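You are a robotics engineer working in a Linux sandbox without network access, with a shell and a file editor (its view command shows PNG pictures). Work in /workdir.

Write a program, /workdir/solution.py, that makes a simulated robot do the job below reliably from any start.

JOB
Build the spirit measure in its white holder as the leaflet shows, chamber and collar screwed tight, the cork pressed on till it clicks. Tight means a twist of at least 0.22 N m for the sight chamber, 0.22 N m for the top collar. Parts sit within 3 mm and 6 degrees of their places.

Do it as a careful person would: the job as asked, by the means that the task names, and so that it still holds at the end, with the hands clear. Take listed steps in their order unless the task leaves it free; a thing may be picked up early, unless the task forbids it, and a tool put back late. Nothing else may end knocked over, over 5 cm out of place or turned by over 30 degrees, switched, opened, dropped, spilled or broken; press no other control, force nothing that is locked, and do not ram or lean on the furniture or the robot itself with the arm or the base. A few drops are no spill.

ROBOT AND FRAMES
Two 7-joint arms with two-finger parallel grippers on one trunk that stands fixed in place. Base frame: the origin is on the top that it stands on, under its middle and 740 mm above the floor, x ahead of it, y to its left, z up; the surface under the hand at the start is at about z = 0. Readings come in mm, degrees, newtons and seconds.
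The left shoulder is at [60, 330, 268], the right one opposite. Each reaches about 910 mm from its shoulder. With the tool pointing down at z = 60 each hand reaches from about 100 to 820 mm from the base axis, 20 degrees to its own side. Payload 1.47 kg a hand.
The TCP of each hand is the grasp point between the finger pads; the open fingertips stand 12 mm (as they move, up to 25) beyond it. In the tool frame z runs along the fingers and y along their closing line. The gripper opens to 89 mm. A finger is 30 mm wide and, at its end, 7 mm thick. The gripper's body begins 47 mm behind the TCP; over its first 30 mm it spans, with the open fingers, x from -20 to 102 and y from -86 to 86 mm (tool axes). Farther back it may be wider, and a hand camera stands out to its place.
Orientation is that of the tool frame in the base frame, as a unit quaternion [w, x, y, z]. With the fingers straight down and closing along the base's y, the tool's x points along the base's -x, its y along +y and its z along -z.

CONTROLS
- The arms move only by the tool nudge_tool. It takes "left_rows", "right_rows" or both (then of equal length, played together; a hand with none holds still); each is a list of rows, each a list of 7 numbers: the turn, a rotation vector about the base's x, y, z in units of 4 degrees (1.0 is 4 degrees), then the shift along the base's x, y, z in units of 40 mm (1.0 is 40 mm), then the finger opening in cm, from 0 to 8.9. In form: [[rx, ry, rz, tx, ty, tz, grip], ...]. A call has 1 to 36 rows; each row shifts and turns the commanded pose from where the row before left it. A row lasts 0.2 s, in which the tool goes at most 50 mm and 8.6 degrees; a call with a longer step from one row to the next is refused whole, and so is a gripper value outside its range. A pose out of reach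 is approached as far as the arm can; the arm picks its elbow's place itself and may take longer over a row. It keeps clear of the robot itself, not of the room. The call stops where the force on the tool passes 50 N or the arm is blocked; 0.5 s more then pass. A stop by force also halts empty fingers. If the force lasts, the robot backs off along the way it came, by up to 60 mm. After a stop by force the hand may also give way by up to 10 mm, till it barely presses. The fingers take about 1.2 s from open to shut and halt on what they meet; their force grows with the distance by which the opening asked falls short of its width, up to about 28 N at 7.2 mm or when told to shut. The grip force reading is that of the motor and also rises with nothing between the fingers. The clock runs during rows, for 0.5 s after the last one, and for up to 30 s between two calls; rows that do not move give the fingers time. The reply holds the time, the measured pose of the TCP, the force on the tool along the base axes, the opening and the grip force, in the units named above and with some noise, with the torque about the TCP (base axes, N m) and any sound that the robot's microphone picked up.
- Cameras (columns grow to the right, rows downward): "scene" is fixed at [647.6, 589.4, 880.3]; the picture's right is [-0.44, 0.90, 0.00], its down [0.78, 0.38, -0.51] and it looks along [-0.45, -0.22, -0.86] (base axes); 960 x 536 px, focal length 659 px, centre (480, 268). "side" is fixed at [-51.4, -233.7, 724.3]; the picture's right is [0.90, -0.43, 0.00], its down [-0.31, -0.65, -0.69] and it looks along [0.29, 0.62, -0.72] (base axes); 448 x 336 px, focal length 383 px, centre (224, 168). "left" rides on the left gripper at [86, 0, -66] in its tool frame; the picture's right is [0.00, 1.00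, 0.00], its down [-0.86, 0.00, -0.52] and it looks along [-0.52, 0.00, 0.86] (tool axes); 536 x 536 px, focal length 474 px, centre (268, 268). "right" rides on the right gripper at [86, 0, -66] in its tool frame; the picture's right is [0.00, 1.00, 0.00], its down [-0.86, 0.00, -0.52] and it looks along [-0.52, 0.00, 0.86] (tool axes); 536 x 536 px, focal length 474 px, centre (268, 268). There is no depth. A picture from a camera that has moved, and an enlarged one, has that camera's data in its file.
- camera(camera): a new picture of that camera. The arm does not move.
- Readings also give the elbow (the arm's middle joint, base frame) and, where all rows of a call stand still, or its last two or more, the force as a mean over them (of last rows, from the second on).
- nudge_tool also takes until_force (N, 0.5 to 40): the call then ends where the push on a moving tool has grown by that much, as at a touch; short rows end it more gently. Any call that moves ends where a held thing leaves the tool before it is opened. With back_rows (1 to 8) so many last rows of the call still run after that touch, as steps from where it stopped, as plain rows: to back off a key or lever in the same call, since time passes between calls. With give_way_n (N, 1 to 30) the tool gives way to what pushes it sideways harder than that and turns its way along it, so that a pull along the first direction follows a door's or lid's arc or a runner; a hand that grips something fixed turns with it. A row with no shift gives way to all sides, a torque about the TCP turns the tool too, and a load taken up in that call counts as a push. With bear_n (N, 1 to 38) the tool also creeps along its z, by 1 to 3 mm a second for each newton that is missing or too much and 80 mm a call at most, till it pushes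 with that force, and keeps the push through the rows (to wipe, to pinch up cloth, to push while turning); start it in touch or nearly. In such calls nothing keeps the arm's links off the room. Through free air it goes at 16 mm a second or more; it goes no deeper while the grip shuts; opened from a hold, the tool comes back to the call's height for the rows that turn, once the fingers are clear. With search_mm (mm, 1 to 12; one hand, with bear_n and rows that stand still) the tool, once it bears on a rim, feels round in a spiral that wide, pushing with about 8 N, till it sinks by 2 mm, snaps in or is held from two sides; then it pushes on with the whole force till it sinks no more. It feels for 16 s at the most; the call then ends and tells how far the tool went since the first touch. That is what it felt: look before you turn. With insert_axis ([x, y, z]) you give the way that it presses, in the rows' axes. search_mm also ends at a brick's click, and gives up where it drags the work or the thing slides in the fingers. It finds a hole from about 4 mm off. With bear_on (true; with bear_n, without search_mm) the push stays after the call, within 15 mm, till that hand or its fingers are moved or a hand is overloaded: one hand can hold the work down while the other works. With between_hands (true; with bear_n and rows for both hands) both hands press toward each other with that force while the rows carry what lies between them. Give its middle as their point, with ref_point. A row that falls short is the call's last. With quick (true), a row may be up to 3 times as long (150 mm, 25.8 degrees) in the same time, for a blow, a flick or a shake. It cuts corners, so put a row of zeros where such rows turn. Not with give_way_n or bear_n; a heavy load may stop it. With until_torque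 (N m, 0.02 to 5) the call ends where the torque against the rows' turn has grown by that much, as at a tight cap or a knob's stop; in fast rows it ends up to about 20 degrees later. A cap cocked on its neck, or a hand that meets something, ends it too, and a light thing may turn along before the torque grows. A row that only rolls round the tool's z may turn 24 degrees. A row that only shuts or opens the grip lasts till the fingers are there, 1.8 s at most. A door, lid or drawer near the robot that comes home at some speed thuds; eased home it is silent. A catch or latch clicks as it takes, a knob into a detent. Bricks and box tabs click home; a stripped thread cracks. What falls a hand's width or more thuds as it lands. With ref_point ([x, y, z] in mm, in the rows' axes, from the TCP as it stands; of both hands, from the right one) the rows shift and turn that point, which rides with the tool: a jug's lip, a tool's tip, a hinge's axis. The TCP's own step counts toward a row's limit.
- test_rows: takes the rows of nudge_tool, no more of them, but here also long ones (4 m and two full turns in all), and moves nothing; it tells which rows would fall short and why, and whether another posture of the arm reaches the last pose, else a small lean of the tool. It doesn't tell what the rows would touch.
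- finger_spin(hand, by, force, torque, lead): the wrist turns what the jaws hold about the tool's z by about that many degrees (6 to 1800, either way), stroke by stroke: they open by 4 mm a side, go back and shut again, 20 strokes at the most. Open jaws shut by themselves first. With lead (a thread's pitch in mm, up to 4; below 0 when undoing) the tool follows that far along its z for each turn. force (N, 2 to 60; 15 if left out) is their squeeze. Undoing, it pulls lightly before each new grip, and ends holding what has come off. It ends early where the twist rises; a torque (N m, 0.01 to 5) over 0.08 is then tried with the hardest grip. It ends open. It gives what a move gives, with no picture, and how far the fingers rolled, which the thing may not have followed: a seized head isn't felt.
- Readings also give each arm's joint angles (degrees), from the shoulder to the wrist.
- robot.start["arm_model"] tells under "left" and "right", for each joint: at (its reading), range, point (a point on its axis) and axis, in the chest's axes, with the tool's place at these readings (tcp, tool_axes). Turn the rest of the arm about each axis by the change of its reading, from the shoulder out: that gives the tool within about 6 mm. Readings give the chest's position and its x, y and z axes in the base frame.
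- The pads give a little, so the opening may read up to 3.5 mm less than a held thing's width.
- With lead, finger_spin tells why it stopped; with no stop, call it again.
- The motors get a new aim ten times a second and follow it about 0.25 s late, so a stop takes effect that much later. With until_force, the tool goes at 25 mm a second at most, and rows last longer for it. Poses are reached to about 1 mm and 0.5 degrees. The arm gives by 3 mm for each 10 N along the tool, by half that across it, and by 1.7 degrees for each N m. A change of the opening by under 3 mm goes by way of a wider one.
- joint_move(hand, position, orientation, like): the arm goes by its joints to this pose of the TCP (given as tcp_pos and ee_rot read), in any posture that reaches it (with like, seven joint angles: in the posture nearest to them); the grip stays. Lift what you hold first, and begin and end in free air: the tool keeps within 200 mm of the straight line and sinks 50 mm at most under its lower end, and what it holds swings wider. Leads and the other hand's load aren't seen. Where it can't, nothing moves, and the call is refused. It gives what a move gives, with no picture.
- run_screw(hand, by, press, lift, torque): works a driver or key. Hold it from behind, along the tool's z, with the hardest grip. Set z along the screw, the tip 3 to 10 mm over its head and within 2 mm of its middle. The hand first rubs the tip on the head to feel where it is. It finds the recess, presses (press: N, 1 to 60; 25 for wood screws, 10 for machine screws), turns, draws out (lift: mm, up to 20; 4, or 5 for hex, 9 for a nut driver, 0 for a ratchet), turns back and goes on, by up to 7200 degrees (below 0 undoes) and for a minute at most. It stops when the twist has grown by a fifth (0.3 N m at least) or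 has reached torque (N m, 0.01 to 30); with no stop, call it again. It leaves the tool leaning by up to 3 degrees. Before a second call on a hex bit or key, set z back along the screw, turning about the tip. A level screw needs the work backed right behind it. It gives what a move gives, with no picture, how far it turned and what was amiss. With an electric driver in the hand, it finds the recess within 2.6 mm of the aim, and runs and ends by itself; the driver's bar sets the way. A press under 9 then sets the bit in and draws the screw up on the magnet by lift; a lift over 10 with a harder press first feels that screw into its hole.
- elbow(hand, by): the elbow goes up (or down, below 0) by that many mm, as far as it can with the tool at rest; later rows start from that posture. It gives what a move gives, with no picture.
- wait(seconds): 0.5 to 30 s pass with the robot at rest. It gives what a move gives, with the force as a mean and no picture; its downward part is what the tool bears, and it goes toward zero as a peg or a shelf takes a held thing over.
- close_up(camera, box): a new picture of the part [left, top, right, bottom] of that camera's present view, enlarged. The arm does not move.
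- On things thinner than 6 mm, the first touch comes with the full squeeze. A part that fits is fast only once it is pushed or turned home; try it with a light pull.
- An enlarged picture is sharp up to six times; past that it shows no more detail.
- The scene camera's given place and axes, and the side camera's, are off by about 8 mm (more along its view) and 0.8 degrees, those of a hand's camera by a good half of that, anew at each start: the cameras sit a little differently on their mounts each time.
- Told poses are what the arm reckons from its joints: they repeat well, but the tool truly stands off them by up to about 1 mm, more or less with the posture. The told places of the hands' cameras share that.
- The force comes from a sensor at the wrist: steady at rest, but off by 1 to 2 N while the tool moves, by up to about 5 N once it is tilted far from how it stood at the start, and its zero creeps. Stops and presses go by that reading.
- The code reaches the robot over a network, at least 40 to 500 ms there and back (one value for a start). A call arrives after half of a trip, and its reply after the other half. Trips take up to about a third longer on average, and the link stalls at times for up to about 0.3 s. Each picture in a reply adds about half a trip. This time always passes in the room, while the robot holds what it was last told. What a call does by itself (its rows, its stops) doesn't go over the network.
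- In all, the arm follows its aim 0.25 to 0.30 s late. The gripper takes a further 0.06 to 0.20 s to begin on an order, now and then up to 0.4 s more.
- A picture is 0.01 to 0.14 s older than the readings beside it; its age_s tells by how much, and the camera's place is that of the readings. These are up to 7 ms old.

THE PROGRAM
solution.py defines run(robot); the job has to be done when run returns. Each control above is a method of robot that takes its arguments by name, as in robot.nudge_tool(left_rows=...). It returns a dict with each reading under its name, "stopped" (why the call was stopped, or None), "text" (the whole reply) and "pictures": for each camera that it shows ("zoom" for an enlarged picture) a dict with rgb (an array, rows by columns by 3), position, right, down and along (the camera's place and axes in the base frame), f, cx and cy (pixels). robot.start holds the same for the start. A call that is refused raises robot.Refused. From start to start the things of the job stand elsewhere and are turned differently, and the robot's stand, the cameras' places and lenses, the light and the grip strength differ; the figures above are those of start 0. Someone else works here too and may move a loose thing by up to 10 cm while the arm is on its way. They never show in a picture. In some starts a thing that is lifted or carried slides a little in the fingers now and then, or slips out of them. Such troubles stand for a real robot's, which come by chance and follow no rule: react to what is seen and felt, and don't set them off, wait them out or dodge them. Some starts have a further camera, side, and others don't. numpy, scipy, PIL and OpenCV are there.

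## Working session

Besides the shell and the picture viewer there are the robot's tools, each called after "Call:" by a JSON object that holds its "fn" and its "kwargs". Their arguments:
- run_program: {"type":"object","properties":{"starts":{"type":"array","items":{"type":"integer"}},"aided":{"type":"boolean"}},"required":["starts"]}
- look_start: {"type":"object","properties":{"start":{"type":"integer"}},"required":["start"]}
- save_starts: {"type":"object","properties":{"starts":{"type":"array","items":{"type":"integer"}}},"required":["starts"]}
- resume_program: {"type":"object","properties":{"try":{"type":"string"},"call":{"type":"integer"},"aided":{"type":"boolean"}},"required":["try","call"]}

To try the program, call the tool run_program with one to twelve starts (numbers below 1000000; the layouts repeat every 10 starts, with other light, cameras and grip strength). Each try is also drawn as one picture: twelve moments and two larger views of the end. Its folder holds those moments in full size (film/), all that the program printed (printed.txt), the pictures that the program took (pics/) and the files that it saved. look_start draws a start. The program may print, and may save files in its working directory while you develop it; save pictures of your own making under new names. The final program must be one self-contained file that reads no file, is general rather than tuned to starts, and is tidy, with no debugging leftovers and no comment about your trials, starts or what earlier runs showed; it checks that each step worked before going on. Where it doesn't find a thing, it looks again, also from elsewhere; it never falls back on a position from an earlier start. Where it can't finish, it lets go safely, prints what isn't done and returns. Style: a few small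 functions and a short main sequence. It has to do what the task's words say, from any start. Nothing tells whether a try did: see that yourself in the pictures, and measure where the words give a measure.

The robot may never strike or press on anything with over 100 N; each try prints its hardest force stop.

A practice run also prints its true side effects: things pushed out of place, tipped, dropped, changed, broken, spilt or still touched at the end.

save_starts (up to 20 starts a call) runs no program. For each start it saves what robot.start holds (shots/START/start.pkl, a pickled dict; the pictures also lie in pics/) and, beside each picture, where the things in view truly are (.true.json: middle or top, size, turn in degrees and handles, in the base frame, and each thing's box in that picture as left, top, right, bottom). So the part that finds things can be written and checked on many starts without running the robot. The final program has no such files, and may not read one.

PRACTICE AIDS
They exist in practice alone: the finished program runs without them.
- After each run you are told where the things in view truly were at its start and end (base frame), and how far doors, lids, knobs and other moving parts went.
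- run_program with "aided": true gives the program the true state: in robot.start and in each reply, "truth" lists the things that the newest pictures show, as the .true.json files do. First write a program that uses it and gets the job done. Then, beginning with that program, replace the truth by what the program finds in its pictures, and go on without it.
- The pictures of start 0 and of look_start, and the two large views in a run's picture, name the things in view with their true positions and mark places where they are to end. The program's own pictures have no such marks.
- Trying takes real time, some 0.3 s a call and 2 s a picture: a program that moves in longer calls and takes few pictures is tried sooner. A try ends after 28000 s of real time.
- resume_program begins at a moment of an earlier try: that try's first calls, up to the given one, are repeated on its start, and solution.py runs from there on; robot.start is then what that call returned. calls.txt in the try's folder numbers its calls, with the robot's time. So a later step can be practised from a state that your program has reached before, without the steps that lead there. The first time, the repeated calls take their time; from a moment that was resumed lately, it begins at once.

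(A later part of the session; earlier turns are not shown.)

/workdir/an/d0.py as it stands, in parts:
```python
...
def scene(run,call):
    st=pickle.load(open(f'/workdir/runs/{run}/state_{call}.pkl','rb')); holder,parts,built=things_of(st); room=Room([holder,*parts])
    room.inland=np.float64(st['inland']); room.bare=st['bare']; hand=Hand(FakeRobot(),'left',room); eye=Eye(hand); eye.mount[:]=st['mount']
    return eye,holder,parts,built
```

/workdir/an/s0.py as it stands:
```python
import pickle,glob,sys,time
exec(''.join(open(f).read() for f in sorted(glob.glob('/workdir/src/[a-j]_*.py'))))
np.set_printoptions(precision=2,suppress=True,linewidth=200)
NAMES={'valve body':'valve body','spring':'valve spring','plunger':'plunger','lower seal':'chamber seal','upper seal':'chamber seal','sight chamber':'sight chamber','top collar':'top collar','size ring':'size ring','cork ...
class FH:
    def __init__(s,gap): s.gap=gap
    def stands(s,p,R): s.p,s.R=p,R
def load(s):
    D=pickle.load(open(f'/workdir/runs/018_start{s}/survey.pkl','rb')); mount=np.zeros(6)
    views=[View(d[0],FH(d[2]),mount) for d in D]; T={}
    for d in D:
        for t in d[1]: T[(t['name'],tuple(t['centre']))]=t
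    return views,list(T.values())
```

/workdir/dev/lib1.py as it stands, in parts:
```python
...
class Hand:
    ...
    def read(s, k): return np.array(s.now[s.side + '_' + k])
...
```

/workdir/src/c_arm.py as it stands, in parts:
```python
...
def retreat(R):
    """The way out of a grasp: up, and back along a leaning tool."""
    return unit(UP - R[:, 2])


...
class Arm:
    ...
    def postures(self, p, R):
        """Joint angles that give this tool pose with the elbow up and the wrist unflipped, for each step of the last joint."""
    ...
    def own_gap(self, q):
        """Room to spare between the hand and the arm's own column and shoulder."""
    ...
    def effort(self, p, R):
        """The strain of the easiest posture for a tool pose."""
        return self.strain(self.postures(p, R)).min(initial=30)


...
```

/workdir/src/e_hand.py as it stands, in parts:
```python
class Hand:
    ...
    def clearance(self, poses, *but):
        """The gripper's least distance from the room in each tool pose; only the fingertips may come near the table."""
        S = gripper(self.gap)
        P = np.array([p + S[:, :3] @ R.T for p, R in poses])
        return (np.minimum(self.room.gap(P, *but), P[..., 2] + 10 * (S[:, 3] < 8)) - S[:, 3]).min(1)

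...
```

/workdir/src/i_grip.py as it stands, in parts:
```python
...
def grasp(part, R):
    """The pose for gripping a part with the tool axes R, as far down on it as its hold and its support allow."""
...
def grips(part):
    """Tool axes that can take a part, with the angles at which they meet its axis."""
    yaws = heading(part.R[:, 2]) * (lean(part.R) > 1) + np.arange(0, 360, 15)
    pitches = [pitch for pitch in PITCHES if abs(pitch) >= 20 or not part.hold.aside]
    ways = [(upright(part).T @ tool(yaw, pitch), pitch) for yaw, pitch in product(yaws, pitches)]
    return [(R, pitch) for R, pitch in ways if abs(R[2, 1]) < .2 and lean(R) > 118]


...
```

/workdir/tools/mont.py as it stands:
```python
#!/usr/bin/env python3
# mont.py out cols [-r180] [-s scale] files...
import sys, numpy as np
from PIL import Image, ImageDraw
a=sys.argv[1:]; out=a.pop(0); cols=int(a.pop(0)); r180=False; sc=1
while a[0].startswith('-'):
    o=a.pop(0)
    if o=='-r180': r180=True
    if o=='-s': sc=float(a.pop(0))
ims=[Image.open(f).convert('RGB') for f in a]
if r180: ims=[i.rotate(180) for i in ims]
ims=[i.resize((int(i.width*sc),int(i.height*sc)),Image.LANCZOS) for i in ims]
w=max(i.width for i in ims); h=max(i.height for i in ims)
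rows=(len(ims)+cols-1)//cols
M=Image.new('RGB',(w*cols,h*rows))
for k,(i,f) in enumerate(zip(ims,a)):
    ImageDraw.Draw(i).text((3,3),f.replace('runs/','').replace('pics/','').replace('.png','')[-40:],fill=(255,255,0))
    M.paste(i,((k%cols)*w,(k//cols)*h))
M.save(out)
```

```bash
cd /workdir; cat src/i_grip.py src/j_build.py
```

```text
# ---------------------------------------------------------------- taking and putting

PITCHES = 0, 10, 20, 30, 44, 75, 90, 130, -10, -20, -30, -44, -58, -75, -90, -130


def grasp(part, R):
    """The pose for gripping a part with the tool axes R, as far down on it as its hold and its support allow."""
    hold, axis = part.hold, part.R[:, 2]
    z = tip(hold.width)
    corners = np.array([[11, 0, z - 4], [-11, 0, z - 4]]) @ R.T
    p = part.p - R @ [9 * np.clip(-3 * R[2, 0], -1, 1), hold.aside, z - 10]
    start = hold.low if lean(part.R) < 45 else max(0, (hold.low + hold.high) / 2 - 20)
    p = p + axis * (start + 5.5 - ((p + corners - part.p) @ axis).min())
    return p + UP * max(0, max(part.floor + min(start, 0) + 5.5, 4.3) - (p + corners)[:, 2].min()), R


def grips(part):
    """Tool axes that can take a part, with the angles at which they meet its axis."""
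    yaws = heading(part.R[:, 2]) * (lean(part.R) > 1) + np.arange(0, 360, 15)
    pitches = [pitch for pitch in PITCHES if abs(pitch) >= 20 or not part.hold.aside]
    ways = [(upright(part).T @ tool(yaw, pitch), pitch) for yaw, pitch in product(yaws, pitches)]
    return [(R, pitch) for R, pitch in ways if abs(R[2, 1]) < .2 and lean(R) > 118]


def check_grip(eye, part, view=None):
    """Measures how the part sits in the fingers."""
    hand, view = eye.hand, view or eye.close(part.middle, part.shape.size + 16)
    if part.fixing == 'rubber' and not part.hold.aside:
        axis = part.R[:, 2]
        across = unit(np.cross(hand.R[:, 1], axis))
        part.R, part.squash[1] = np.c_[across, np.cross(axis, across), axis], hand.gap / 38.9
    elif hand.gap < hand.grip + 1:
        raise Trouble(f'the {part.name} is not in the fingers')
    pose, tried = (part.p, part.R), []
    for spread in ([1.2, .4, 1.5, .5, 3, 0], [4, .5, 6, 1, 14, 0]):
        part.p, part.R = pose
        fit([part], [view], spread, axes=hand.R)
        tried.append((fit([part], [view], freedom(part, .3, .3, .5), axes=part.R), part.p, part.R))
        if tried[0][0] > SURE:
            break
    match, part.p, part.R = max(tried, key=lambda entry: entry[0])
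    if match < LIKELY:
        part.p, part.R = pose
        raise Trouble(f'the {part.name} is not seen in the fingers')


def over(part, p, R):
    """The pose on the way into a grasp from which the camera takes a last look."""
    return p + retreat(R) / retreat(R)[2] * (part.top + 28 - p[2]), R


def approach(eye, part):
    """Chooses a hold and goes over the part; gives the tool's axes and the angle at which they meet the part's."""
    hand = eye.hand
    for part.hold in (hold for hold in part.holds if hold.low > -2 or part.floor > STUB - 2):
        hand.jaws(part.hold.opening)
        ways = grips(part)
        poses = [grasp(part, R) for R, _ in ways]
        costs = eye.blocked(part, [over(part, *pose) for pose in poses])
        costs += [abs(pitch) / 10 + 9 * (abs(pitch) > 30) + 9 * (abs(pitch) > 60) for _, pitch in ways]
        if not part.base.base:
            Q = part.base.R @ part.R.T
            costs += [hand.arm.effort(part.base.p + Q @ (p - part.p) + 20 * UP, Q @ R) for p, R in poses]
        with suppress(NoWay):
            return ways[hand.go(poses, costs, 85, part)]
    raise NoWay(f'the {part.name} cannot be reached')


def pick(eye, part):
    """Takes a part up; tells whether it is held fit for building in."""
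    hand, standing = eye.hand, lean(part.R) < 45
    R, pitch = approach(eye, part)
    hand.glide(*over(part, *grasp(part, R)), 5, until_force=5)
    view = eye.close(part.middle, part.shape.size + 18)
    if fit([part], [view], [1.5, 1.5, .4, 0, 0, 2], hand.room.known(part)) < LIKELY:
        raise Trouble(f'the {part.name} is no longer where it was')
    p, _ = grasp(part, R)
    hand.glide(over(part, p, R)[0] - 4 * retreat(R), R)
    if not hand.glide(p, R, 3, until_force=4) and norm(hand.p - p) > 3:
        raise Trouble(f'something is in the way of the fingers at the {part.name}')
    hand.jaws(part.hold.width - part.hold.squeeze)
    part.p, hand.held = part.p + R[:, 1] * (part.hold.aside - (part.p - hand.p) @ R[:, 1]), part
    hand.glide(hand.aim[0] + UP * (14 if part.floor < 30 else 60), pace=4)
    rise(hand, 70 if part.floor < 45 else 20)
    check_grip(eye, part)
    return standing and abs(pitch) <= 30


def onto(hand, foot, yaw=0):
    """The tool pose that has the held part upright with its foot there, turned by yaw."""
    Q = turn(2, yaw) @ upright(hand.held)
    return foot + Q @ (hand.p - hand.held.p), Q @ hand.R


def lower(hand, z, force=4):
    """Lowers the held part till it is down at the height z or meets something."""
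    for slack, pace in ((14, 4), (0, 1)):
        drop = hand.held.floor - z - slack
        if drop > 1 and not hand.glide(hand.aim[0] - UP * drop, pace=pace, until_force=force):
            break


def rise(hand, by=75):
    hand.glide(hand.aim[0] + retreat(hand.R) * by, pace=15)


def release(hand):
    """Opens the fingers and draws them off the part."""
    part, hand.held = hand.held, None
    part.squash[1] = 1
    hand.jaws(part.hold.opening)
    rise(hand)


def free_spot(hand):
    """A bare place on the table, with room around it and easy to reach."""
    taken = np.any([~hand.room.bare] + [footprint(thing, 4) for thing in hand.room.known(hand.held)], 0)
    reach = norm(CELLS - hand.arm.shoulder * [1, 1, 0], axis=2)
    ease = np.minimum(distance_to(taken), 80) - np.maximum(0, np.abs(reach - 310) - 60) - np.maximum(0, 220 - norm(CELLS, axis=2))
    return CELLS[np.unravel_index((ease - norm(CELLS - hand.held.p, axis=2) / 40).argmax(), ease.shape)]


def resting(hand, spot, Q):
    """The tool pose that has the held part, turned by Q, resting with its middle over the spot."""
    part = hand.held
    lowest = ((part.world(part.shape.rims) - hand.p) @ Q[2]).min()
    return spot - np.r_[Q[:2] @ (part.middle - hand.p), lowest], Q @ hand.R


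def set_down(eye):
    """Puts the held part on a free spot: upright if the grip allows, else lying so that the next grip will."""
    hand, part, spot = eye.hand, eye.hand.held, free_spot(eye.hand)
    yaws, Q, costs = np.arange(0, 360, 15), upright(part), 0
    standing = lean(Q @ hand.R) > 116
    if not standing:
        Q = max(turn(1, 90) @ turn(2, np.array([90, 270]) - heading(Q @ hand.R[:, 1])) @ Q, key=lambda Q: lean(Q @ hand.R))
        later = [(spot + turn(2, yaw) @ [16, 0, 28], tool(yaw, -46)) for yaw in yaws]
        costs = 12 * short(hand.clearance(later, part), 14) + [hand.arm.effort(*pose) for pose in later]
    hand.go([resting(hand, spot, turn(2, yaw) @ Q) for yaw in yaws], costs, 50, part)
    with suppress(Trouble):
        check_grip(eye, part)
    hand.glide(*resting(hand, spot + UP * 24, upright(part) if standing else np.eye(3)), pace=8, until_force=3)
    lower(hand, -10, 3)
    release(hand)
    part.p = part.p - UP * part.floor


# ---------------------------------------------------------------- building

def seat_pose(part):
    """Where a part belongs, given where its base stands."""
    base = part.base
    R = base.R if base.base is None else upright(base) @ base.R
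    return base.world(UP * (part.seat - base.seat)), R


def mouth_of(part):
    """Where a part first meets its base."""
    return part.base.world(UP * part.base.shape.height)


def sits(part, beside=2.5, above=1.8, tilt=5):
    """Whether a part is so near its seat."""
    off = part.p - seat_pose(part)[0]
    return norm(off[:2]) < beside and -1.8 < off[2] < above and lean(part.R) < tilt


def perches(part):
    """The poses in which a part may sit on the measure: home, just set on, or a ring hanging askew."""
    p, R = seat_pose(part)
    askew = [(mouth_of(part) + Q @ [1, 0, -6.5], Q @ turn(1, 30)) for Q in turn(2, np.arange(0, 360, 60))]
    return [(p, R), (p + 9 * UP, R)] + (askew if part.shape.height < 12 else [])


def seen_on_measure(eye, part, views):
    """Finds how a part sits on the measure; if it is not there, its place is unknown."""
    others = eye.hand.room.known(part)
    match = best_fit(part, perches(part), views, others, freedom(part, 2, 4, 8))
    pale = part.fixing == 'rubber' and max(view.redness(part, others) for view in views) < .45
    if match < SURE or pale or not sits(part, 15, 45, 60):
        part.p = None
    return part.p is not None


def measure(eye, part):
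    """Checks how a part has come to sit on the measure; from further sides if one picture leaves doubt."""
    part.p, part.R = seat_pose(part)[0] + UP * 9 * (part.loose and part.fixing == 'thread'), upright(part) @ part.R
    view, pose = eye.close(part.middle, part.shape.size + 30), (part.p, part.R)
    if best_fit(part, [pose], [view], eye.hand.room.known(part), freedom(part, .8, 1.5, 2)) < SURE or not sits(part, 2.5, 11, 2):
        part.p, part.R = pose
        if not seen_on_measure(eye, part, look_round(eye, part, (200, 200))):
            raise Trouble(f'the {part.name} is not seen on the measure')


def sight_base(eye, part, view, built):
    """Fits what the part goes onto, along with what is fast on that."""
    base, loose = part.base, [thing for thing in built if thing.name in ('spring', 'plunger')]
    group = [base] if base in loose or not built else [thing for thing in built if thing not in loose]
    poses = [(thing.p, thing.R) for thing in group]
    if fit(group, [view], [.8, .8, .3, .3, .3, .5], eye.hand.room.known(*group)) < LIKELY - .07:
        raise Trouble(f'the {base.name} is not as it was left')
    for thing, (p, _) in zip(group, poses):
        thing.p = np.r_[thing.p[:2], thing.seat]


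def line_up(eye, part, built, height):
    """Brings the held part just over this height above its base, by a picture that shows both."""
    hand = eye.hand
    for look in (True, False):
        yaw = 0 if built else heading(part.base.R[:, 0]) - heading(part.R[:, 0])
        hand.glide(*onto(hand, np.r_[mouth_of(part)[:2], height + (8 if look else 4)], yaw), pace=4, until_force=4)
        if look:
            view = eye.close((part.middle + mouth_of(part)) / 2, part.shape.size + 28 + part.p[2] - mouth_of(part)[2])
            check_grip(eye, part, view)
            sight_base(eye, part, view, built)


def ease_down(eye, part):
    """Lowers a seal over its spigot. Where its rim catches it tips, and is then shifted towards its high side."""
    hand, mouth = eye.hand, mouth_of(part)
    for z in (mouth[2] - 3, mouth[2] - 5.5, part.seat + 6):
        hand.glide(*onto(hand, np.r_[mouth[:2], z]), pace=1)
        try:
            check_grip(eye, part)
        except Trouble:
            return
        if lean(part.R) > 3:
            mouth = mouth - unit(part.R[:, 2] * [1, 1, 0]) * min(lean(part.R) / 10, .8)


def insert(eye, part, built):
    """Lowers a rigid part till it rests in or on its base."""
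    for _ in range(3):
        line_up(eye, part, built, mouth_of(part)[2])
        lower(eye.hand, part.seat - 2, 9 if part.fixing == 'click' else 4)
        if part.p[2] < (mouth_of(part)[2] - 1.5 if part.fixing == 'thread' else part.seat + 5):
            return
    raise Trouble(f'the {part.name} does not go onto the {part.base.name}')


def put_on(eye, part, built):
    """Carries the held part to the measure, sets it on and lets it go."""
    hand, top = eye.hand, max(thing.top for thing in [part.base, *built])
    yaws = range(0, 360, 15) if built else [heading(part.base.R[:, 0]) - heading(part.R[:, 0])]
    room = hand.clearance([onto(hand, seat_pose(part)[0], yaw) for yaw in yaws], part, part.base, *built)
    hand.go([onto(hand, np.r_[part.base.p[:2], top + 8], yaw) for yaw in yaws], np.where(room > 0, 8 * short(room, 14), np.inf), 22, part)
    check_grip(eye, part)
    hand.heard = ''
    if part.hold.aside:
        line_up(eye, part, built, top - 3)
    elif part.fixing == 'rubber':
        line_up(eye, part, built, mouth_of(part)[2])
        ease_down(eye, part)
    else:
        insert(eye, part, built)
    release(hand)


def screw(eye, part):
    """Turns a part that has been set on till it is tight."""
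    hand = eye.hand
    hand.jaws(part.hold.opening)
    part.R = upright(part) @ part.R
    poses = [grasp(part, tool(yaw)) for yaw in range(0, 360, 30)]
    if not hand.glide(*poses[hand.go(poses, rise=60, target=part)], pace=4, until_force=5):
        raise Trouble(f'something is in the way of the fingers at the {part.name}')
    for _ in range(4):
        reply = hand.call('finger_spin', hand=hand.side, by=1260, force=15, torque=TIGHT, lead=3)
        hand.aim, hand.grip = (hand.p, hand.R), hand.gap
        if reply['stopped']:
            part.loose = 'rose to the torque' not in reply['stopped']
            break
    rise(hand)


def press(eye, part):
    """Pushes a part home with the fingertips, one of them on its highest side."""
    hand = eye.hand
    hand.jaws(2 * part.shape.outline[:, 0].min() + (.4 if part.fixing == 'rubber' else -6))
    home = seat_pose(part)[0] + UP * (part.shape.height + tip(hand.gap))
    yaws = heading(part.R[:, 2]) + np.arange(90, 450, 180 if lean(part.R) > 4 else 30)
    hand.go([(home + UP * 34, tool(yaw)) for yaw in yaws], rise=30, target=part)
    hand.glide(home + UP * (part.top - part.seat - part.shape.height + 4), pace=4, until_force=4)
    hand.glide(home - UP * 5, pace=1, until_force=14)
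    rise(hand)


def add(eye, part, built):
    """Brings one part home from wherever it is, step by step as the pictures show it."""
    for _ in range(7):
        if sits(part) and not part.loose:
            return
        if part.fixing == 'thread' and sits(part, 3, 11, 6):
            screw(eye, part)
        elif part.fixing in ('rubber', 'click') and sits(part, 3, 11, 12):
            press(eye, part)
        elif pick(eye, part):
            put_on(eye, part, built)
        else:
            set_down(eye)
            continue
        if part.fixing == 'click' and 'snap' in eye.hand.heard:
            part.loose = False
        measure(eye, part)
    raise Trouble(f'the {part.name} does not go home')


def review(eye, part, built):
    """After a setback: sees whether the part has got onto the measure, and whether the loose parts on top are still there."""
    pose, (part.p, part.R) = (part.p, part.R), seat_pose(part)
    views = look_round(eye, part, (260, 260), 150)
    if not seen_on_measure(eye, part, views) and pose[0] is not None and pose[0][2] < 40:
        part.p, part.R = pose
    for thing in built[::-1]:
        covered = any(other.base is thing or other.fixing == 'thread' and other.seat >= thing.seat - 6 for other in built)
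        if not covered and not (seen_on_measure(eye, thing, views) and sits(thing, 4, 5, 12)):
            built.remove(thing)


def locate(eye, holder, parts, built):
    """Looks the table over, and finds the holder and the parts that are not built in."""
    room, due = eye.hand.room, next(part for part in parts if part not in built)
    eye.hand.jaws(89)
    survey = Survey(overviews(eye, 12 * (eye.hand.whim % 3 == 2)), eye.hand.arm.shoulder)
    room.chart(survey.bare | survey.mat)
    if holder.p is None:
        find_holder(eye, holder, survey)
    else:
        review(eye, due, built)
    survey.learn(holder, *built)
    for part in sorted(set(parts) - set(built), key=lambda part: (-abs(part.tint[1]) - part.shape.size / 1000, part.seat)):
        if part.p is None or part.floor < 40:
            find_part(eye, part, survey, part is not due)
        if part.p is not None:
            survey.learn(part)
    room.bare = survey.bare
    room.chart(survey.bare | survey.mat)


def let_go(eye):
    """Puts down whatever the hand still holds, and lifts the hand clear."""
    hand, part = eye.hand, eye.hand.held
    with suppress(Trouble):
        rise(hand, 40)
        if part:
            if hand.gap < hand.grip + 1.5:
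                check_grip(eye, part)
            set_down(eye)
    if hand.held:
        hand.held, part.p, part.squash[1] = None, None, 1


def run(robot):
    holder, built = make_holder(), []
    parts = make_parts(holder)
    room = Room([holder, *parts])
    eye = Eye(Hand(robot, 'left', room))
    with suppress(Trouble):
        Hand(robot, 'right', room).go([(np.array([330., -520, 400]), tool(yaw)) for yaw in (90, 120, 150, 180)])
    for eye.hand.whim in range(12):
        try:
            locate(eye, holder, parts, built)
            for part in (part for part in parts if part not in built):
                if part.p is None:
                    raise Trouble(f'the {part.name} was not found')
                add(eye, part, built)
                built.append(part)
            return rise(eye.hand, 60)
        except Trouble as why:
            print('Setback:', why)
            let_go(eye)
    print('Not done:', ', '.join(part.name for part in parts if part not in built))
```

```bash
cd /workdir; cat src/x_dev.py src/y_resume.py an/d0.py; cat an/d7.py; ls runs/036_start117 | head -30
```

```text
# ---- development only
import pickle, time, sys, traceback
np.set_printoptions(precision=1,suppress=True,linewidth=250)
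_f=open('log.txt','w'); _T0=time.time(); DEV=dict(all={},n=0,calls=0,truth=[],t=0,fits=[],depth=0,eye=None)
def log(*a): print(*a,file=_f,flush=True)
NAMES={'valve body':'valve body','spring':'valve spring','plunger':'plunger','lower seal':'chamber seal','upper seal':'chamber seal','sight chamber':'sight chamber','top collar':'top collar','size ring':'size ring','cork':'bottle cork'}
class Spy:
    def __init__(s,r): s._r=r; s.start=r.start; s.Refused=r.Refused
    def __getattr__(s,k):
        def f(**a):
            DEV['calls']+=1
            try: r=getattr(s._r,k)(**a)
            except s._r.Refused as e: log('    REFUSED',k,np.round(a.get('like',0)),e); raise
            if r.get('truth') and r.get('pictures'):
                DEV['truth']=r['truth']
                for x in r['truth']: DEV['all'][x['name'],tuple(np.round(np.array(x['centre'])/15)) if 'seal' in x['name'] and 'centre' in x else 0]=x
            if k=='test_rows' and 'short' in r['text']: log('    test_rows',r['text'][:200])
            if 'left_tcp_pos' in r and k!='test_rows':
                DEV['t']=r['t']; h=a.get('hand') or ('right' if 'right_rows' in a else 'left'); R=Rot.from_quat(np.roll(r[h+'_ee_rot'],-1)).as_matrix()
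                log(f"    #{DEV['calls']} {r['t']:.0f}s {k[:5]} {a.get('until_force','')} p={np.array(r[h+'_tcp_pos'])} lean={180-lean(R):.0f} yaw={heading(-R[:,0]):.0f} gap={r[h+'_finger_gap']} g={r[h+'_gripper_force']} F={np.array(r[h+'_contact_force'])}",('q=%s'%np.round(r[h+'_joint angles']).astype(int)+(' OFF %s'%np.round(a['like']) if np.abs(np.subtract(a['like'],r[h+'_joint angles'])).max()>20 else '') if k=='joint_move' else ''),(r['stopped'] or '')[:90],r.get('heard') or '',r.get('fingers rolled') or '')
            return r
        return f
def draw(view,things,others,tag):
    im=(255*(view.rgb/255.)**.75).astype(np.uint8).copy()
    try: P,N=view.outline(things,others,1.2)
    except Exception: P=np.zeros((0,3))
    for q in view.project(P): cv2.circle(im,tuple(np.round(q*16).astype(int)),12,(0,255,0),-1,cv2.LINE_AA,4)
    im=im[::-1,::-1,::-1].copy(); cv2.putText(im,tag,(3,28),0,.5,(0,255,255),1)
    DEV['n']+=1; cv2.imwrite(f"v{DEV['n']:03d}.jpg",im,[1,80])
def tell(tag,m,things,views,others,p0):
    t=things[0]; tr=[x for x in DEV['truth'] if x['name']==NAMES.get(t.name)]; s=''
    if tr:
        c=t.world((t.shape.rims.max(0)+t.shape.rims.min(0))/2); x=min(tr,key=lambda x:norm(c-x['centre'])); s=f"ERR={c-x['centre']} tilt={x['tilt']}"
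    log(f"  FIT {tag} {t.name} v{DEV['n']+1} m={m:.2f} p={t.p} d={t.p-p0} lean={lean(t.R):.1f} yaw={heading(t.R[:,0]):.0f}",s)
    for v in views[:4]: draw(v,things,others,f'{tag} {t.name} {m:.2f}')
_fit=fit
def fit(things,views,spread,others=(),*a,**k):
    p0=things[0].p.copy(); m=_fit(things,views,spread,others,*a,**k); who=sys._getframe(1).f_code.co_name
    if who=='best_fit': DEV['fits'].append(round(m,2))
    elif who!='check_grip' or spread[0]<1: tell(who,m,things,views,others,p0)
    return m
_best=best_fit
def best_fit(thing,poses,views,others,*a,**k):
    DEV['fits']=[]; m=_best(thing,poses,views,others,*a,**k); tell(sys._getframe(1).f_code.co_name+str(DEV['fits']).replace(' ',''),m,[thing],views,others,poses[0][0])
    if thing.name=='holder': log('  MOUNT',np.round(views[0].mount*100)); pickle.dump([dict(rgb=v.rgb,f=v.f,centre=v.centre,axes=v.axes,at=v.at,mount=v.mount,fing=[(f.shape.boxes,f.R,f.p) for f in v.fingers]) for v in views]+[(thing.p,thing.R),DEV['truth']],open('cal.pkl','wb'))
    return m
_red=View.redness
def redness(s,t,o): r=_red(s,t,o); log(f'  RED {r:.2f}'); return r
View.redness=redness
_search=Survey.search
def search(s,thing):
    r=_search(s,thing); log('  SEARCH',thing.name,[(round(float(p[1]),2),*p[0][:2].astype(int).tolist(),int(lean(p[2][0][1]))) for p in r[:4]]); return r
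Survey.search=search
def traced(name):
    f=globals()[name]
    def g(*a,**k):
        part=next((x.name for x in a if isinstance(x,Thing)),'')
        log(f"{name.upper()} {part} call {DEV['calls']} t={DEV['t']:.0f} real={time.time()-_T0:.0f}")
        if name=='locate': DEV['all']={}
        if name in('add','locate'):
            e=a[0]; pickle.dump(dict(things=[(t.p,t.R) for t in e.hand.room.things],inland=np.float16(e.hand.room.inland),bare=e.hand.room.bare,grip=e.hand.grip,aim=e.hand.aim,mount=e.mount,built=[t.name for t in (a[2] if name=='add' else a[3])],loose=[t.loose for t in e.hand.room.things],whim=e.hand.whim,start={k:v for k,v in e.hand.robot.start.items() if k in('arm_model','pictures','chest position')}),open(f"state_{DEV['calls']}.pkl",'wb'))
        try: r=f(*a,**k)
        except Trouble as e: log(f'  TROUBLE in {name}: {e}'); raise
        if name=='locate': room=a[0].hand.room; cv2.imwrite(f"chart_{DEV['calls']}.png",np.clip(128-room.inland*4,0,255).astype(np.uint8)[::-1,::-1])
        return r
    globals()[name]=g
for _n in 'locate add pick set_down put_on press screw let_go review'.split(): traced(_n)
_ov=overviews
def overviews(eye,offset):
    T={}; views=_ov(eye,offset)
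    pickle.dump(dict(views=[vdict(v) for v,_ in views],truth=list(DEV['all'].values()),holder=(eye.hand.room.things[0].p,eye.hand.room.things[0].R)),open(f"survey_{DEV['calls']}.pkl",'wb')); return views
def vdict(v): return dict(rgb=v.rgb,f=v.f,centre=v.centre,axes=v.axes,at=v.at,mount=v.mount.copy(),fing=[(f.shape.boxes,f.R,f.p) for f in v.fingers])
_cg=check_grip
def check_grip(eye,part,view=None):
    p,R=part.p,part.R; _cg(eye,part,view); a=np.degrees(np.arccos(min(1,R[:,2]@part.R[:,2]))); d=(part.middle-p-R@part.shape.middle)@eye.hand.R
    if norm(d)>2 or a>4: log('  SLID',part.name,d,round(a,1))
_vw=Eye.view
def _view(s,pic):
    p=s.hand.p; v=_vw(s,pic); d=(s.hand.p-p)@s.hand.R
    if norm(d)>.8: log('  JUMP',d)
    return v
Eye.view=_view
_lw=lower
def lower(hand,z,force=4):
    part=hand.held; a=part.p-mouth_of(part); _lw(hand,z,force)
    if norm(a[:2])<9: log('  LOWER',part.name,a[:2],(part.p-mouth_of(part))[:2],round(part.p[2]-part.seat,1))
_run=run
def run(robot):
    try: _run(Spy(robot))
    except Exception: log(traceback.format_exc()); raise
    import resource; log(f"END t={DEV['t']:.0f} real={time.time()-_T0:.0f} calls={DEV['calls']} mem={resource.getrusage(0).ru_maxrss//1000}"); print(f"t={DEV['t']:.0f} real={time.time()-_T0:.0f} calls={DEV['calls']}")

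def restore(robot,path):
    st=pickle.load(open(path,'rb')); robot=Spy(robot); robot.start={**robot.start,**st['start']}
    holder=make_holder(); parts=make_parts(holder); room=Room([holder,*parts])
    for t,(p,R) in zip(room.things,st['things']): t.p,t.R=p,R
    for t,l in zip(room.things,st.get('loose',[])): t.loose=l
    room.inland=np.float64(st['inland']); room.bare=st['bare']
    hand=Hand(robot,'left',room); hand.grip=st['grip']; hand.aim=st['aim']; eye=Eye(hand); eye.mount[:]=st['mount']
    return robot,eye,holder,parts,parts[:st['built']] if isinstance(st['built'],int) else [p for p in parts if p.name in st['built']]
def truth(eye,name):
    r=eye.hand.robot.camera(camera='left'); log('  TRUTH',[(np.round(x['centre'],1).tolist(),x.get('tilt')) for x in r.get('truth',[]) if x['name']==name])
def run(robot):
    try: experiment(robot)
    except Exception: log(traceback.format_exc())
    log(f"END t={DEV['t']:.0f} real={time.time()-_T0:.0f} calls={DEV['calls']}")
exec(open('/workdir/an/s0.py').read())
import os,re,json,resource
def mkview(d,mount=None):
    v=View.__new__(View); v.rgb,v.f,v.centre,v.axes,v.at=d['rgb'],d['f'],d['centre'],d['axes'],d['at']; v.mount=d['mount'].copy() if mount is None else mount
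    v.fingers=[Thing('f',Shape(boxes=b),R=R,p=p) for b,R,p in d['fing']]
    v.shades=cv2.GaussianBlur(np.log(v.rgb.astype(np.float32)+25),(0,0),1.1); v.slopes=[cv2.Sobel(v.shades,-1,*o,scale=1/8) for o in((1,0),(0,1))]
    return v
def num(f): return int(re.findall(r'_(\d+)\.pkl',f)[0])
def surveys(run):
    return sorted(glob.glob(f'/workdir/runs/{run}/survey_*.pkl'),key=num)
def state_after(run,n):
    fs=[f for f in sorted(glob.glob(f'/workdir/runs/{run}/state_*.pkl'),key=num) if num(f)>=n]
    return pickle.load(open(fs[0],'rb')) if fs else None
def things_of(st):
    holder=make_holder(); parts=make_parts(holder)
    for t,(p,R) in zip([holder,*parts],st['things']): t.p,t.R=p,R
    return holder,parts,[p for p in parts if p.name in st['built']]
def tool_axes(j): return Rot.from_matrix(np.transpose([j['right'],j['down'],j['along']])@CAMERA_AXES.T).as_matrix()
def pic(run,name,mount,gap=89):
    j=json.load(open(f'/workdir/runs/{run}/pics/{name}.json')); j['rgb']=cv2.imread(f'/workdir/runs/{run}/pics/{name}.png')[...,::-1].copy()
    h=FH(gap); R=tool_axes(j); h.stands(j['position']-R@CAMERA_AT,R)
    return View(j,h,mount)
def draw(view,things,others=(),tag=''):
    im=(255*(view.rgb/255.)**.75).astype(np.uint8).copy()
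    P,N=view.outline(things,others,1.2)
    for q in view.project(P): cv2.circle(im,tuple(np.round(q*16).astype(int)),12,(0,255,0),-1,cv2.LINE_AA,4)
    im=im[::-1,::-1,::-1].copy(); cv2.putText(im,tag,(3,28),0,.5,(0,255,255),1); return im
BASE=np.array([60.,330,268])
class FakeRobot:
    def __init__(s): s.start=pickle.load(open('/workdir/shots/0/start.pkl','rb'))
def scene(run,call):
    st=pickle.load(open(f'/workdir/runs/{run}/state_{call}.pkl','rb')); holder,parts,built=things_of(st); room=Room([holder,*parts])
    room.inland=np.float64(st['inland']); room.bare=st['bare']; hand=Hand(FakeRobot(),'left',room); eye=Eye(hand); eye.mount[:]=st['mount']
    return eye,holder,parts,built
exec(open('/workdir/an/d0.py').read())
eye,holder,parts,built=scene('031_start107',111); hand=eye.hand; part=parts[1]; hand.gap=part.hold.opening
for flip in (0,1):
    if flip: part.p,part.R=part.world(UP*26),part.R@turn(0,180)
    print('axis',part.R[:,2])
    for R,pitch in grips(part):
        p,_=grasp(part,R); c=hand.clearance([(p+k*85*retreat(R),R) for k in (0,.12,.3,.6,1)],part); q=hand.arm.postures(p,R)
        print(pitch,R[:,2],R[:,0],p,c,len(q),hand.arm.own_gap(q).max(initial=-99).round(),round(hand.arm.effort(p,R),1))
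cal.pkl
calls.txt
chart_156.png
chart_198.png
chart_246.png
chart_482.png
chart_90.png
film
film.png
log.txt
pics
printed.txt
solution.py
state_114.pkl
state_116.pkl
state_156.pkl
state_158.pkl
state_198.pkl
state_200.pkl
state_246.pkl
state_3.pkl
state_315.pkl
state_339.pkl
state_365.pkl
state_394.pkl
state_420.pkl
state_426.pkl
state_482.pkl
state_511.pkl
state_534.pkl
```

```bash
cd /workdir; awk '/TROUBLE in pick: the spring cannot/{c++} c<1' runs/036_start117/log.txt | tail -30 | cut -c1-260
```

```text
ADD valve body call 90 t=186 real=277
PICK valve body call 90 t=186 real=277
    #91 199s nudge  p=[259.  426.7 120.7] lean=0 yaw=-150 gap=44.1 g=0.0 F=[-0.2  0.  -0.1]    
    #92 202s joint  p=[248.2 307.6 151.1] lean=30 yaw=-120 gap=44.1 g=0.1 F=[-0.2  0.2 -0.2] q=[-19 -35   2 162  21  78  33]   
    #94 205s nudge 5 p=[239.9 293.5  88. ] lean=30 yaw=-120 gap=44.1 g=0.0 F=[ 0.2 -0.1  0.1]    
  FIT pick valve body v23 m=0.57 p=[238.2 288.4  -0.2] d=[ 0.4 -0.5 -0.2] lean=0.0 yaw=143 ERR=[ 0.1  0.2 -0.2] tilt=0
    #96 206s nudge  p=[239.9 291.6  83.6] lean=30 yaw=-120 gap=44.1 g=0.0 F=[ 0.1 -0.3 -0.2]    
    #97 208s nudge 4 p=[238.  288.3  68.4] lean=30 yaw=-120 gap=44.1 g=0.1 F=[-0.1 -0.1  0.1]    
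    #98 210s nudge  p=[238.2 288.3  69.1] lean=30 yaw=-120 gap=28.3 g=27.5 F=[0.2 0.1 0. ]    
    #99 212s nudge  p=[238.8 288.2  83. ] lean=30 yaw=-120 gap=28.3 g=27.1 F=[ 0.5 -0.2 -0.6]    
    #100 213s nudge  p=[246.6 304.1 150.4] lean=30 yaw=-120 gap=28.3 g=27.0 F=[ 0.3 -0.2 -0.6]    
  FIT check_grip valve body v24 m=0.59 p=[246.4 303.6  80.7] d=[-0.1 -0.  -0. ] lean=0.4 yaw=143 ERR=[-0.8 -0.7 -0.3] tilt=0
PUT_ON valve body call 101 t=213 real=304
    #102 216s joint  p=[252.  313.1 189.3] lean=30 yaw=-120 gap=28.3 g=27.6 F=[ 0.4 -0.2 -0.6] q=[-20 -38   0 156  19  85  35]   
    #103 218s joint  p=[307.9 370.3 204.1] lean=30 yaw=96 gap=28.3 g=26.8 F=[-0.4 -0.5 -1.4] q=[ -4 -39  18 157 -19  71 -67]   
    #104 220s joint  p=[305.6 393.9 117.8] lean=31 yaw=96 gap=28.3 g=27.1 F=[-0.4 -0.5 -1.6] q=[ -9 -30  18 166 -27  53 -59]   
  FIT check_grip valve body v25 m=0.56 p=[305.4 394.8  48.5] d=[0.1 0.1 0. ] lean=0.5 yaw=-1 ERR=[-0.1  1.5  0.5] tilt=0
    #107 222s nudge 4 p=[304.5 399.8  97.3] lean=30 yaw=97 gap=28.3 g=26.9 F=[-0.3 -0.7 -1.4]    
  FIT check_grip valve body v26 m=0.57 p=[304.4 400.7  27.6] d=[0.1 0.2 0. ] lean=0.1 yaw=-1 ERR=[-0.2  1.6 -0.4] tilt=0
  FIT sight_base holder v27 m=0.67 p=[304.6 401.    0.3] d=[-0.4  0.6  0.3] lean=0.3 yaw=-0 
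    #109 224s nudge 4 p=[304.6 399.9  93.1] lean=30 yaw=98 gap=28.3 g=27.8 F=[-0.4 -0.4 -1.3]    
    #110 225s nudge 4 p=[304.5 399.9  87.4] lean=30 yaw=98 gap=28.3 g=27.6 F=[-0.3 -0.3 -1.6]    
    #111 228s nudge 4 p=[304.9 399.8  75.5] lean=30 yaw=98 gap=28.3 g=27.5 F=[ 0.  -0.6 -0.6]  stopped in row 14 (left hand): the force on the tool changed by as much as was asked; the   
  LOWER valve body [ 0.1 -0.3] [ 0.4 -0.4] -0.1
    #112 230s nudge  p=[304.9 399.8  75.4] lean=30 yaw=98 gap=43.8 g=0.0 F=[ 0.  -0.4 -0.7]    
    #113 232s nudge  p=[307.3 380.5 148. ] lean=30 yaw=98 gap=43.8 g=0.1 F=[-0.2 -0.8 -0.7]    
  FIT measure[0.6,0.53,0.63,0.53,0.63,0.52,0.6,0.52] valve body v28 m=0.63 p=[304.5 400.5   5.9] d=[-0.1 -0.5 -0.1] lean=0.2 yaw=-177 ERR=[-12.8   1.2  -0.1] tilt=0
ADD spring call 114 t=232 real=336
PICK spring call 114 t=232 real=336
    #115 234s nudge  p=[307.2 380.7 147.7] lean=30 yaw=98 gap=29.7 g=0.0 F=[ 0.  -0.5 -0.5]    
```

```bash
cd /workdir; grep -aE "spring" runs/036_start117/log.txt | grep -aE "FIT|SEARCH|TROUBLE|PICK|SET_D" | sed -E 's/\[[0-9.,]{20,}\]//' | head -40 | cut -c1-200; cat > an/d10.py <<'E'
exec(open('/workdir/an/d0.py').read())
run,call=sys.argv[1],int(sys.argv[2])
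eye,holder,parts,built=scene(run,call); hand=eye.hand; part=[p for p in parts if p.name==sys.argv[3]][0]; hand.gap=part.hold.opening
for t in [holder,*parts]: print(t.name,t.p,None if t.p is None else t.R[:,2])
print('axis',part.R[:,2])
for R,pitch in grips(part):
    p,_=grasp(part,R); c=hand.clearance([(p+k*85*retreat(R),R) for k in (0,.12,.3,.6,1)],part); q=hand.arm.postures(p,R)
    print(pitch,R[:,2].round(2),R[:,0],p,c,len(q),hand.arm.own_gap(q).max(initial=-99).round(),round(hand.arm.effort(p,R),1))
E
OMP_NUM_THREADS=1 python3 an/d10.py 036_start117 114 spring
```

```text
  SEARCH spring [(0.31, 240, 416, 90), (0.21, 260, 308, 0), (0.21, 228, 266, 90), (0.19, 402, 316, 0)]
  FIT inspect spring v21 m=0.55 p=[252.8 416.4   7.6] d=[-0.4  0.4  0.1] lean=90.7 yaw=-89 ERR=[-0.2  0.4  0.4] tilt=90
PICK spring call 114 t=232 real=336
  TROUBLE in pick: the spring cannot be reached
  TROUBLE in add: the spring cannot be reached
  FIT seen_on_measure spring v29 m=0.41 p=[304.3 402.5  46.5] d=[-0.3  2.  -5.4] lean=7.7 yaw=-57 ERR=[ 65.2 -15.   52.4] tilt=90
  SEARCH spring [(0.33, 240, 416, 90), (0.19, 510, 444, 90), (0.19, 400, 318, 0), (0.18, 240, -184, 90)]
  FIT inspect spring v33 m=0.56 p=[253.  416.1   7.6] d=[ 0.2 -0.2 -0.2] lean=90.6 yaw=-89 ERR=[-0.   0.1  0.5] tilt=90
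PICK spring call 156 t=313 real=443
  TROUBLE in pick: the spring cannot be reached
  TROUBLE in add: the spring cannot be reached
  FIT seen_on_measure spring v35 m=0.38 p=[303.4 403.7  46.6] d=[-1.1  3.7 -5.2] lean=13.3 yaw=-55 ERR=[ 63.5 -15.3  52.3] tilt=90
  SEARCH spring [(0.31, 240, 416, 90), (0.2, 428, 354, 0), (0.19, 398, 352, 0), (0.19, 396, 322, 0)]
  FIT inspect spring v41 m=0.55 p=[252.8 416.1   7.5] d=[-0.2  0.  -0.2] lean=90.6 yaw=-89 ERR=[-0.2  0.2  0.4] tilt=90
PICK spring call 198 t=402 real=557
  TROUBLE in pick: the spring cannot be reached
  TROUBLE in add: the spring cannot be reached
  FIT seen_on_measure spring v43 m=0.41 p=[304.3 401.   45.5] d=[-0.3  1.4 -5.8] lean=2.0 yaw=105 ERR=[ 64.7 -15.3  51.5] tilt=90
  SEARCH spring [(0.3, 240, 416, 90), (0.2, 268, -186, 90), (0.18, 224, -246, 0), (0.18, 300, 360, 0)]
  FIT inspect spring v49 m=0.54 p=[252.9 416.    7.5] d=[ 0.1 -0.2 -0.3] lean=90.1 yaw=-90 ERR=[-0.1  0.   0.5] tilt=90
PICK spring call 246 t=504 real=698
  FIT pick spring v51 m=0.55 p=[253.3 415.9   7.8] d=[ 0.3 -0.   0.3] lean=90.1 yaw=-90 ERR=[ 0.3 -0.   0.8] tilt=90
  FIT check_grip spring v52 m=0.59 p=[253.5 415.2  92. ] d=[ 0.1 -0.   0.1] lean=89.7 yaw=-91 ERR=[0.5 0.3 0. ] tilt=90
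  FIT check_grip spring v53 m=0.61 p=[273.7 221.1  56.9] d=[-0.  0. -0.] lean=90.3 yaw=30 ERR=[ 0.1 -0.1 -0.2] tilt=90
PICK spring call 268 t=542 real=746
  FIT pick spring v54 m=0.56 p=[273.4 220.9   7.5] d=[-0.2  0.2 -0.1] lean=90.3 yaw=30 ERR=[-0.2  0.5  0.5] tilt=90
  FIT check_grip spring v55 m=0.59 p=[287.3 196.9  86.1] d=[ 0.  -0.1  0. ] lean=90.1 yaw=30 ERR=[-0.3 -0.4  0.1] tilt=90
  FIT check_grip spring v56 m=0.57 p=[300.5 206.5  46.3] d=[0.  0.1 0. ] lean=0.7 yaw=-133 ERR=[0.4 0.4 0.3] tilt=0
PICK spring call 292 t=576 real=795
  FIT pick spring v57 m=0.57 p=[282.2 206.1  -0.1] d=[-0.2 -0.4 -0.1] lean=0.1 yaw=-135 ERR=[ 0.2  0.1 -0.1] tilt=0
  FIT check_grip spring v58 m=0.58 p=[282.5 206.7  84.4] d=[-0.1 -0.   0.1] lean=0.2 yaw=-144 ERR=[ 0.5 -0.3  0.4] tilt=0
  FIT check_grip spring v59 m=0.61 p=[304.7 399.5  96.1] d=[-0. -0.  0.] lean=0.6 yaw=-86 ERR=[-0.2  0.4  1.1] tilt=0
  FIT check_grip spring v60 m=0.59 p=[305.  400.5  74. ] d=[ 0. -0.  0.] lean=0.1 yaw=-86 ERR=[-0.1  0.4 -0. ] tilt=1
  FIT measure spring v62 m=0.56 p=[304.3 400.1  52.4] d=[-0.5  0.2  0.4] lean=0.0 yaw=-143 ERR=[-0.5  0.2  0.5] tilt=0
  FIT sight_base spring v67 m=0.54 p=[305.1 400.3  52.2] d=[ 0.8  0.2 -0.2] lean=0.0 yaw=-143 ERR=[0.3 0.4 0.3] tilt=0
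holder [304.57 401.04   0.  ] [ 0.   -0.01  1.  ]
valve body [304.49 400.47   5.89] [0. 0. 1.]
spring [252.81 416.35   7.83] [-1.    0.   -0.01]
plunger [140.6  580.34   0.  ] [-0.  0.  1.]
lower seal [250.47 539.13  18.  ] [ 0. -0.  1.]
sight chamber [429.68 426.53   0.  ] [-0. -0.  1.]
upper seal [255.24 618.06  18.  ] [-0. -0.  1.]
top collar [414.9  335.66   0.  ] [-0.  0.  1.]
size ring [381.09 249.07   0.  ] [-0.  0.  1.]
cork [179.47 213.4    0.  ] [-0. -0.  1.]
axis [-1.    0.   -0.01]
30 [ 0.87 -0.   -0.49] [ 0.49 -0.    0.87] [222.95 416.36  25.35] [11.47 20.27 32.9  41.02 54.14] 0 -99.0 30.0
44 [ 0.73 -0.   -0.69] [ 0.69 -0.    0.73] [223.86 416.36  27.89] [11.5  20.87 34.91 58.32 75.78] 0 -99.0 30.0
75 [ 0.27 -0.   -0.96] [ 0.96 -0.    0.27] [230.55 416.36  28.68] [11.68 20.72 32.6  45.16 59.58] 0 -99.0 30.0
90 [ 0.01 -0.   -1.  ] [ 1.   -0.    0.01] [235.62 416.36  26.62] [11.8  16.29 26.95 37.11 47.46] 4 -4.0 10.1
130 [-0.63  0.   -0.77] [ 0.77 -0.   -0.63] [251.65 416.35  28.71] [-10.02  -0.35   4.96  10.25  21.77] 13 126.0 0.0
-30 [ 0.87 -0.   -0.49] [-0.49  0.   -0.87] [222.95 416.36  25.35] [-31.45 -22.65  -9.45  12.55  29.1 ] 0 -99.0 30.0
-44 [ 0.73 -0.   -0.69] [-0.69  0.   -0.73] [223.86 416.36  27.89] [-0.65  8.71 22.4  34.75 49.64] 0 -99.0 30.0
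-58 [ 0.54 -0.   -0.84] [-0.84  0.   -0.54] [226.14 416.36  29.1 ] [11.57 21.35 36.03 53.76 72.1 ] 0 -99.0 30.0
-75 [ 0.27 -0.   -0.96] [-0.96  0.   -0.27] [230.55 416.36  28.68] [11.68 20.72 32.6  45.16 59.58] 0 -99.0 30.0
-90 [ 0.01 -0.   -1.  ] [-1.    0.   -0.01] [235.62 416.36  26.62] [11.8  16.29 26.95 37.11 47.46] 2 -37.0 25.2
-130 [-0.63  0.   -0.77] [-0.77  0.    0.63] [251.65 416.35  28.71] [-10.02  -0.35   4.96  10.25  21.77] 6 98.0 1.5
```

```bash
cd /workdir; ls runs/036_start117/film runs/036_start118/film; python3 tools/mont.py /tmp/m.png 2 runs/036_start117/chart_90.png runs/036_start117/chart_246.png; ls runs/036_start117/pics | head -30
```

```text
runs/036_start117/film:
00_0s.png
01_37s.png
02_65s.png
03_120s.png
04_163s.png
05_234s.png
06_311s.png
07_444s.png
08_567s.png
09_829s.png
10_969s.png
11_1147s.png

runs/036_start118/film:
00_0s.png
01_34s.png
02_63s.png
03_113s.png
04_177s.png
05_264s.png
06_333s.png
07_490s.png
08_708s.png
09_982s.png
10_1092s.png
11_1254s.png
000_left.json
000_left.png
000_right.json
000_right.png
000_scene.json
000_scene.png
000_side.json
000_side.png
007_left.json
007_left.png
009_left.json
009_left.png
012_left.json
012_left.png
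015_left.json
015_left.png
019_left.json
019_left.png
021_left.json
021_left.png
025_left.json
025_left.png
028_left.json
028_left.png
034_left.json
034_left.png
037_left.json
037_left.png
041_zoom.json
041_zoom.png
```

```bash
cd /workdir; awk '/ADD spring/{c++} c==1' runs/036_start118/log.txt | sed -E 's/\[[0-9.,]{20,}\]//' | head -14 | cut -c1-260;  grep -aE "spring" runs/036_start118/log.txt | grep -aE "FIT|SEARCH|TROUBLE|PICK|SET_D|ADD" | sed -E 's/\[[0-9.,]{20,}\]//' | head -40 | cut -c1-200
```

```text
ADD spring call 134 t=335 real=468
PICK spring call 134 t=335 real=468
    #135 339s nudge  p=[301.6 449.4 144.5] lean=1 yaw=166 gap=29.7 g=0.0 F=[ 0.4 -0.2 -0.2]    
    #136 342s joint  p=[102.1 439.5 126. ] lean=30 yaw=-105 gap=29.7 g=0.1 F=[0.7 0.  0.1] q=[-70 -39  -3 167   0  82   4]   
    #138 346s nudge 5 p=[ 97.2 421.9  54.3] lean=30 yaw=-105 gap=29.7 g=0.0 F=[0.7 0.1 0.2]    
  JUMP [-2.9  0.2  0.3]
  FIT pick spring v39 m=0.48 p=[ 95.7 417.6  -0.9] d=[-0.7 -1.3 -0.9] lean=0.0 yaw=55 ERR=[-0.3 -1.4 -0.9] tilt=0
    #140 348s nudge  p=[ 96.3 420.1  50.8] lean=30 yaw=-105 gap=29.7 g=0.0 F=[0.9 0.  0. ]    
    #141 349s nudge 4 p=[ 96.4 419.3  49.6] lean=30 yaw=-105 gap=29.7 g=0.0 F=[0.7 0.  0.1]    
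  TROUBLE in pick: something is in the way of the fingers at the spring
  TROUBLE in add: something is in the way of the fingers at the spring
LET_GO  call 141 t=349 real=479
    #142 351s nudge  p=[ 99.  430.   88.6] lean=30 yaw=-105 gap=29.7 g=0.1 F=[ 0.6  0.3 -0.2]    
LOCATE holder call 142 t=351 real=480
  SEARCH spring [(0.34, 94, 420, 0), (0.2, 138, 616, 0), (0.18, 92, 600, 0), (0.18, 158, 334, 0)]
  FIT inspect spring v21 m=0.46 p=[ 96.4 418.9   0.4] d=[ 2.4 -1.1  0.4] lean=0.7 yaw=54 ERR=[0.5 0.  0.4] tilt=0
  FIT inspect spring v23 m=0.21 p=[133.2 617.6  -2.9] d=[-4.8  1.6 -2.9] lean=2.9 yaw=-95 ERR=[ 37.6 198.1  -2.9] tilt=0
  FIT inspect spring v25 m=0.24 p=[ 95.3 605.2  -1.6] d=[ 3.3  5.2 -1.6] lean=6.0 yaw=-96 ERR=[ -1.8 185.5  -1.7] tilt=0
  FIT inspect spring v27 m=0.25 p=[162.9 345.7   4.9] d=[ 4.9 11.7  4.9] lean=87.2 yaw=-164 ERR=[ 70.5 -85.8  -7.4] tilt=0
  FIT inspect spring v29 m=0.31 p=[134.4 628.7   8.7] d=[19.1 -8.7  1.2] lean=95.1 yaw=84 ERR=[ 25.6 211.1  -5.5] tilt=0
  FIT inspect spring v31 m=0.22 p=[317.  480.4  10.1] d=[-23.7 -14.2  -3.4] lean=94.2 yaw=158 ERR=[226.   73.3  -3.9] tilt=0
ADD spring call 134 t=335 real=468
PICK spring call 134 t=335 real=468
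  FIT pick spring v39 m=0.48 p=[ 95.7 417.6  -0.9] d=[-0.7 -1.3 -0.9] lean=0.0 yaw=55 ERR=[-0.3 -1.4 -0.9] tilt=0
  TROUBLE in pick: something is in the way of the fingers at the spring
  TROUBLE in add: something is in the way of the fingers at the spring
  FIT seen_on_measure spring v40 m=0.41 p=[306.3 443.2  49.7] d=[ 2.2 -6.2 -1.7] lean=13.9 yaw=131 ERR=[209.7  27.2  49.4] tilt=0
  SEARCH spring [(0.39, 94, 420, 0), (0.19, 340, 452, 0), (0.19, 232, -120, 0), (0.17, 158, 334, 0)]
  FIT inspect spring v44 m=0.57 p=[ 95.6 418.6   0.2] d=[-0.1  1.   1.1] lean=0.4 yaw=101 ERR=[-0.3 -0.4  0.2] tilt=0
ADD spring call 183 t=445 real=600
PICK spring call 183 t=445 real=600
  FIT pick spring v46 m=0.53 p=[ 95.7 418.2  -0.2] d=[ 0.1 -0.4 -0.2] lean=0.0 yaw=101 ERR=[-0.3 -0.8 -0.2] tilt=0
  TROUBLE in pick: something is in the way of the fingers at the spring
  TROUBLE in add: something is in the way of the fingers at the spring
  FIT seen_on_measure spring v47 m=0.40 p=[303.8 449.6  45.8] d=[-0.1  0.9 -6.4] lean=3.3 yaw=22 ERR=[208.5  30.3  45.8] tilt=0
  SEARCH spring [(0.32, 96, 420, 0), (0.18, 296, 410, 0), (0.18, 168, 324, 0), (0.18, 158, 356, 0)]
  FIT inspect spring v51 m=0.54 p=[ 96.6 418.3   0.5] d=[0.9 0.1 0.7] lean=0.9 yaw=103 ERR=[ 0.6 -0.5  0.5] tilt=0
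ADD spring call 227 t=546 real=732
PICK spring call 227 t=546 real=732
  FIT pick spring v53 m=0.55 p=[ 96.  418.5   0.1] d=[-0.6  0.2  0.1] lean=0.0 yaw=103 ERR=[ 0.  -0.5  0.1] tilt=0
  FIT check_grip spring v54 m=0.56 p=[ 95.8 418.2   0.3] d=[0.1 0.2 0. ] lean=0.6 yaw=97 ERR=[-0.2 -0.7  0.3] tilt=0
  FIT check_grip spring v55 m=0.59 p=[307.  447.9  96.1] d=[-0.   0.   0.1] lean=0.6 yaw=30 ERR=[-0.8  0.9  0.1] tilt=0
  FIT check_grip spring v56 m=0.66 p=[301.3 449.   74.3] d=[-0. -0. -0.] lean=0.4 yaw=29 ERR=[-1.7  0.   0.3] tilt=1
  FIT measure spring v58 m=0.65 p=[304.2 449.5  52.5] d=[2.1 0.2 0.5] lean=0.8 yaw=3 ERR=[-0.9  0.6  0.5] tilt=0
  FIT sight_base spring v63 m=0.53 p=[305.1 449.1  52.6] d=[ 0.8 -0.4  0. ] lean=0.8 yaw=3 ERR=[-0.1  0.1  0.5] tilt=0
```

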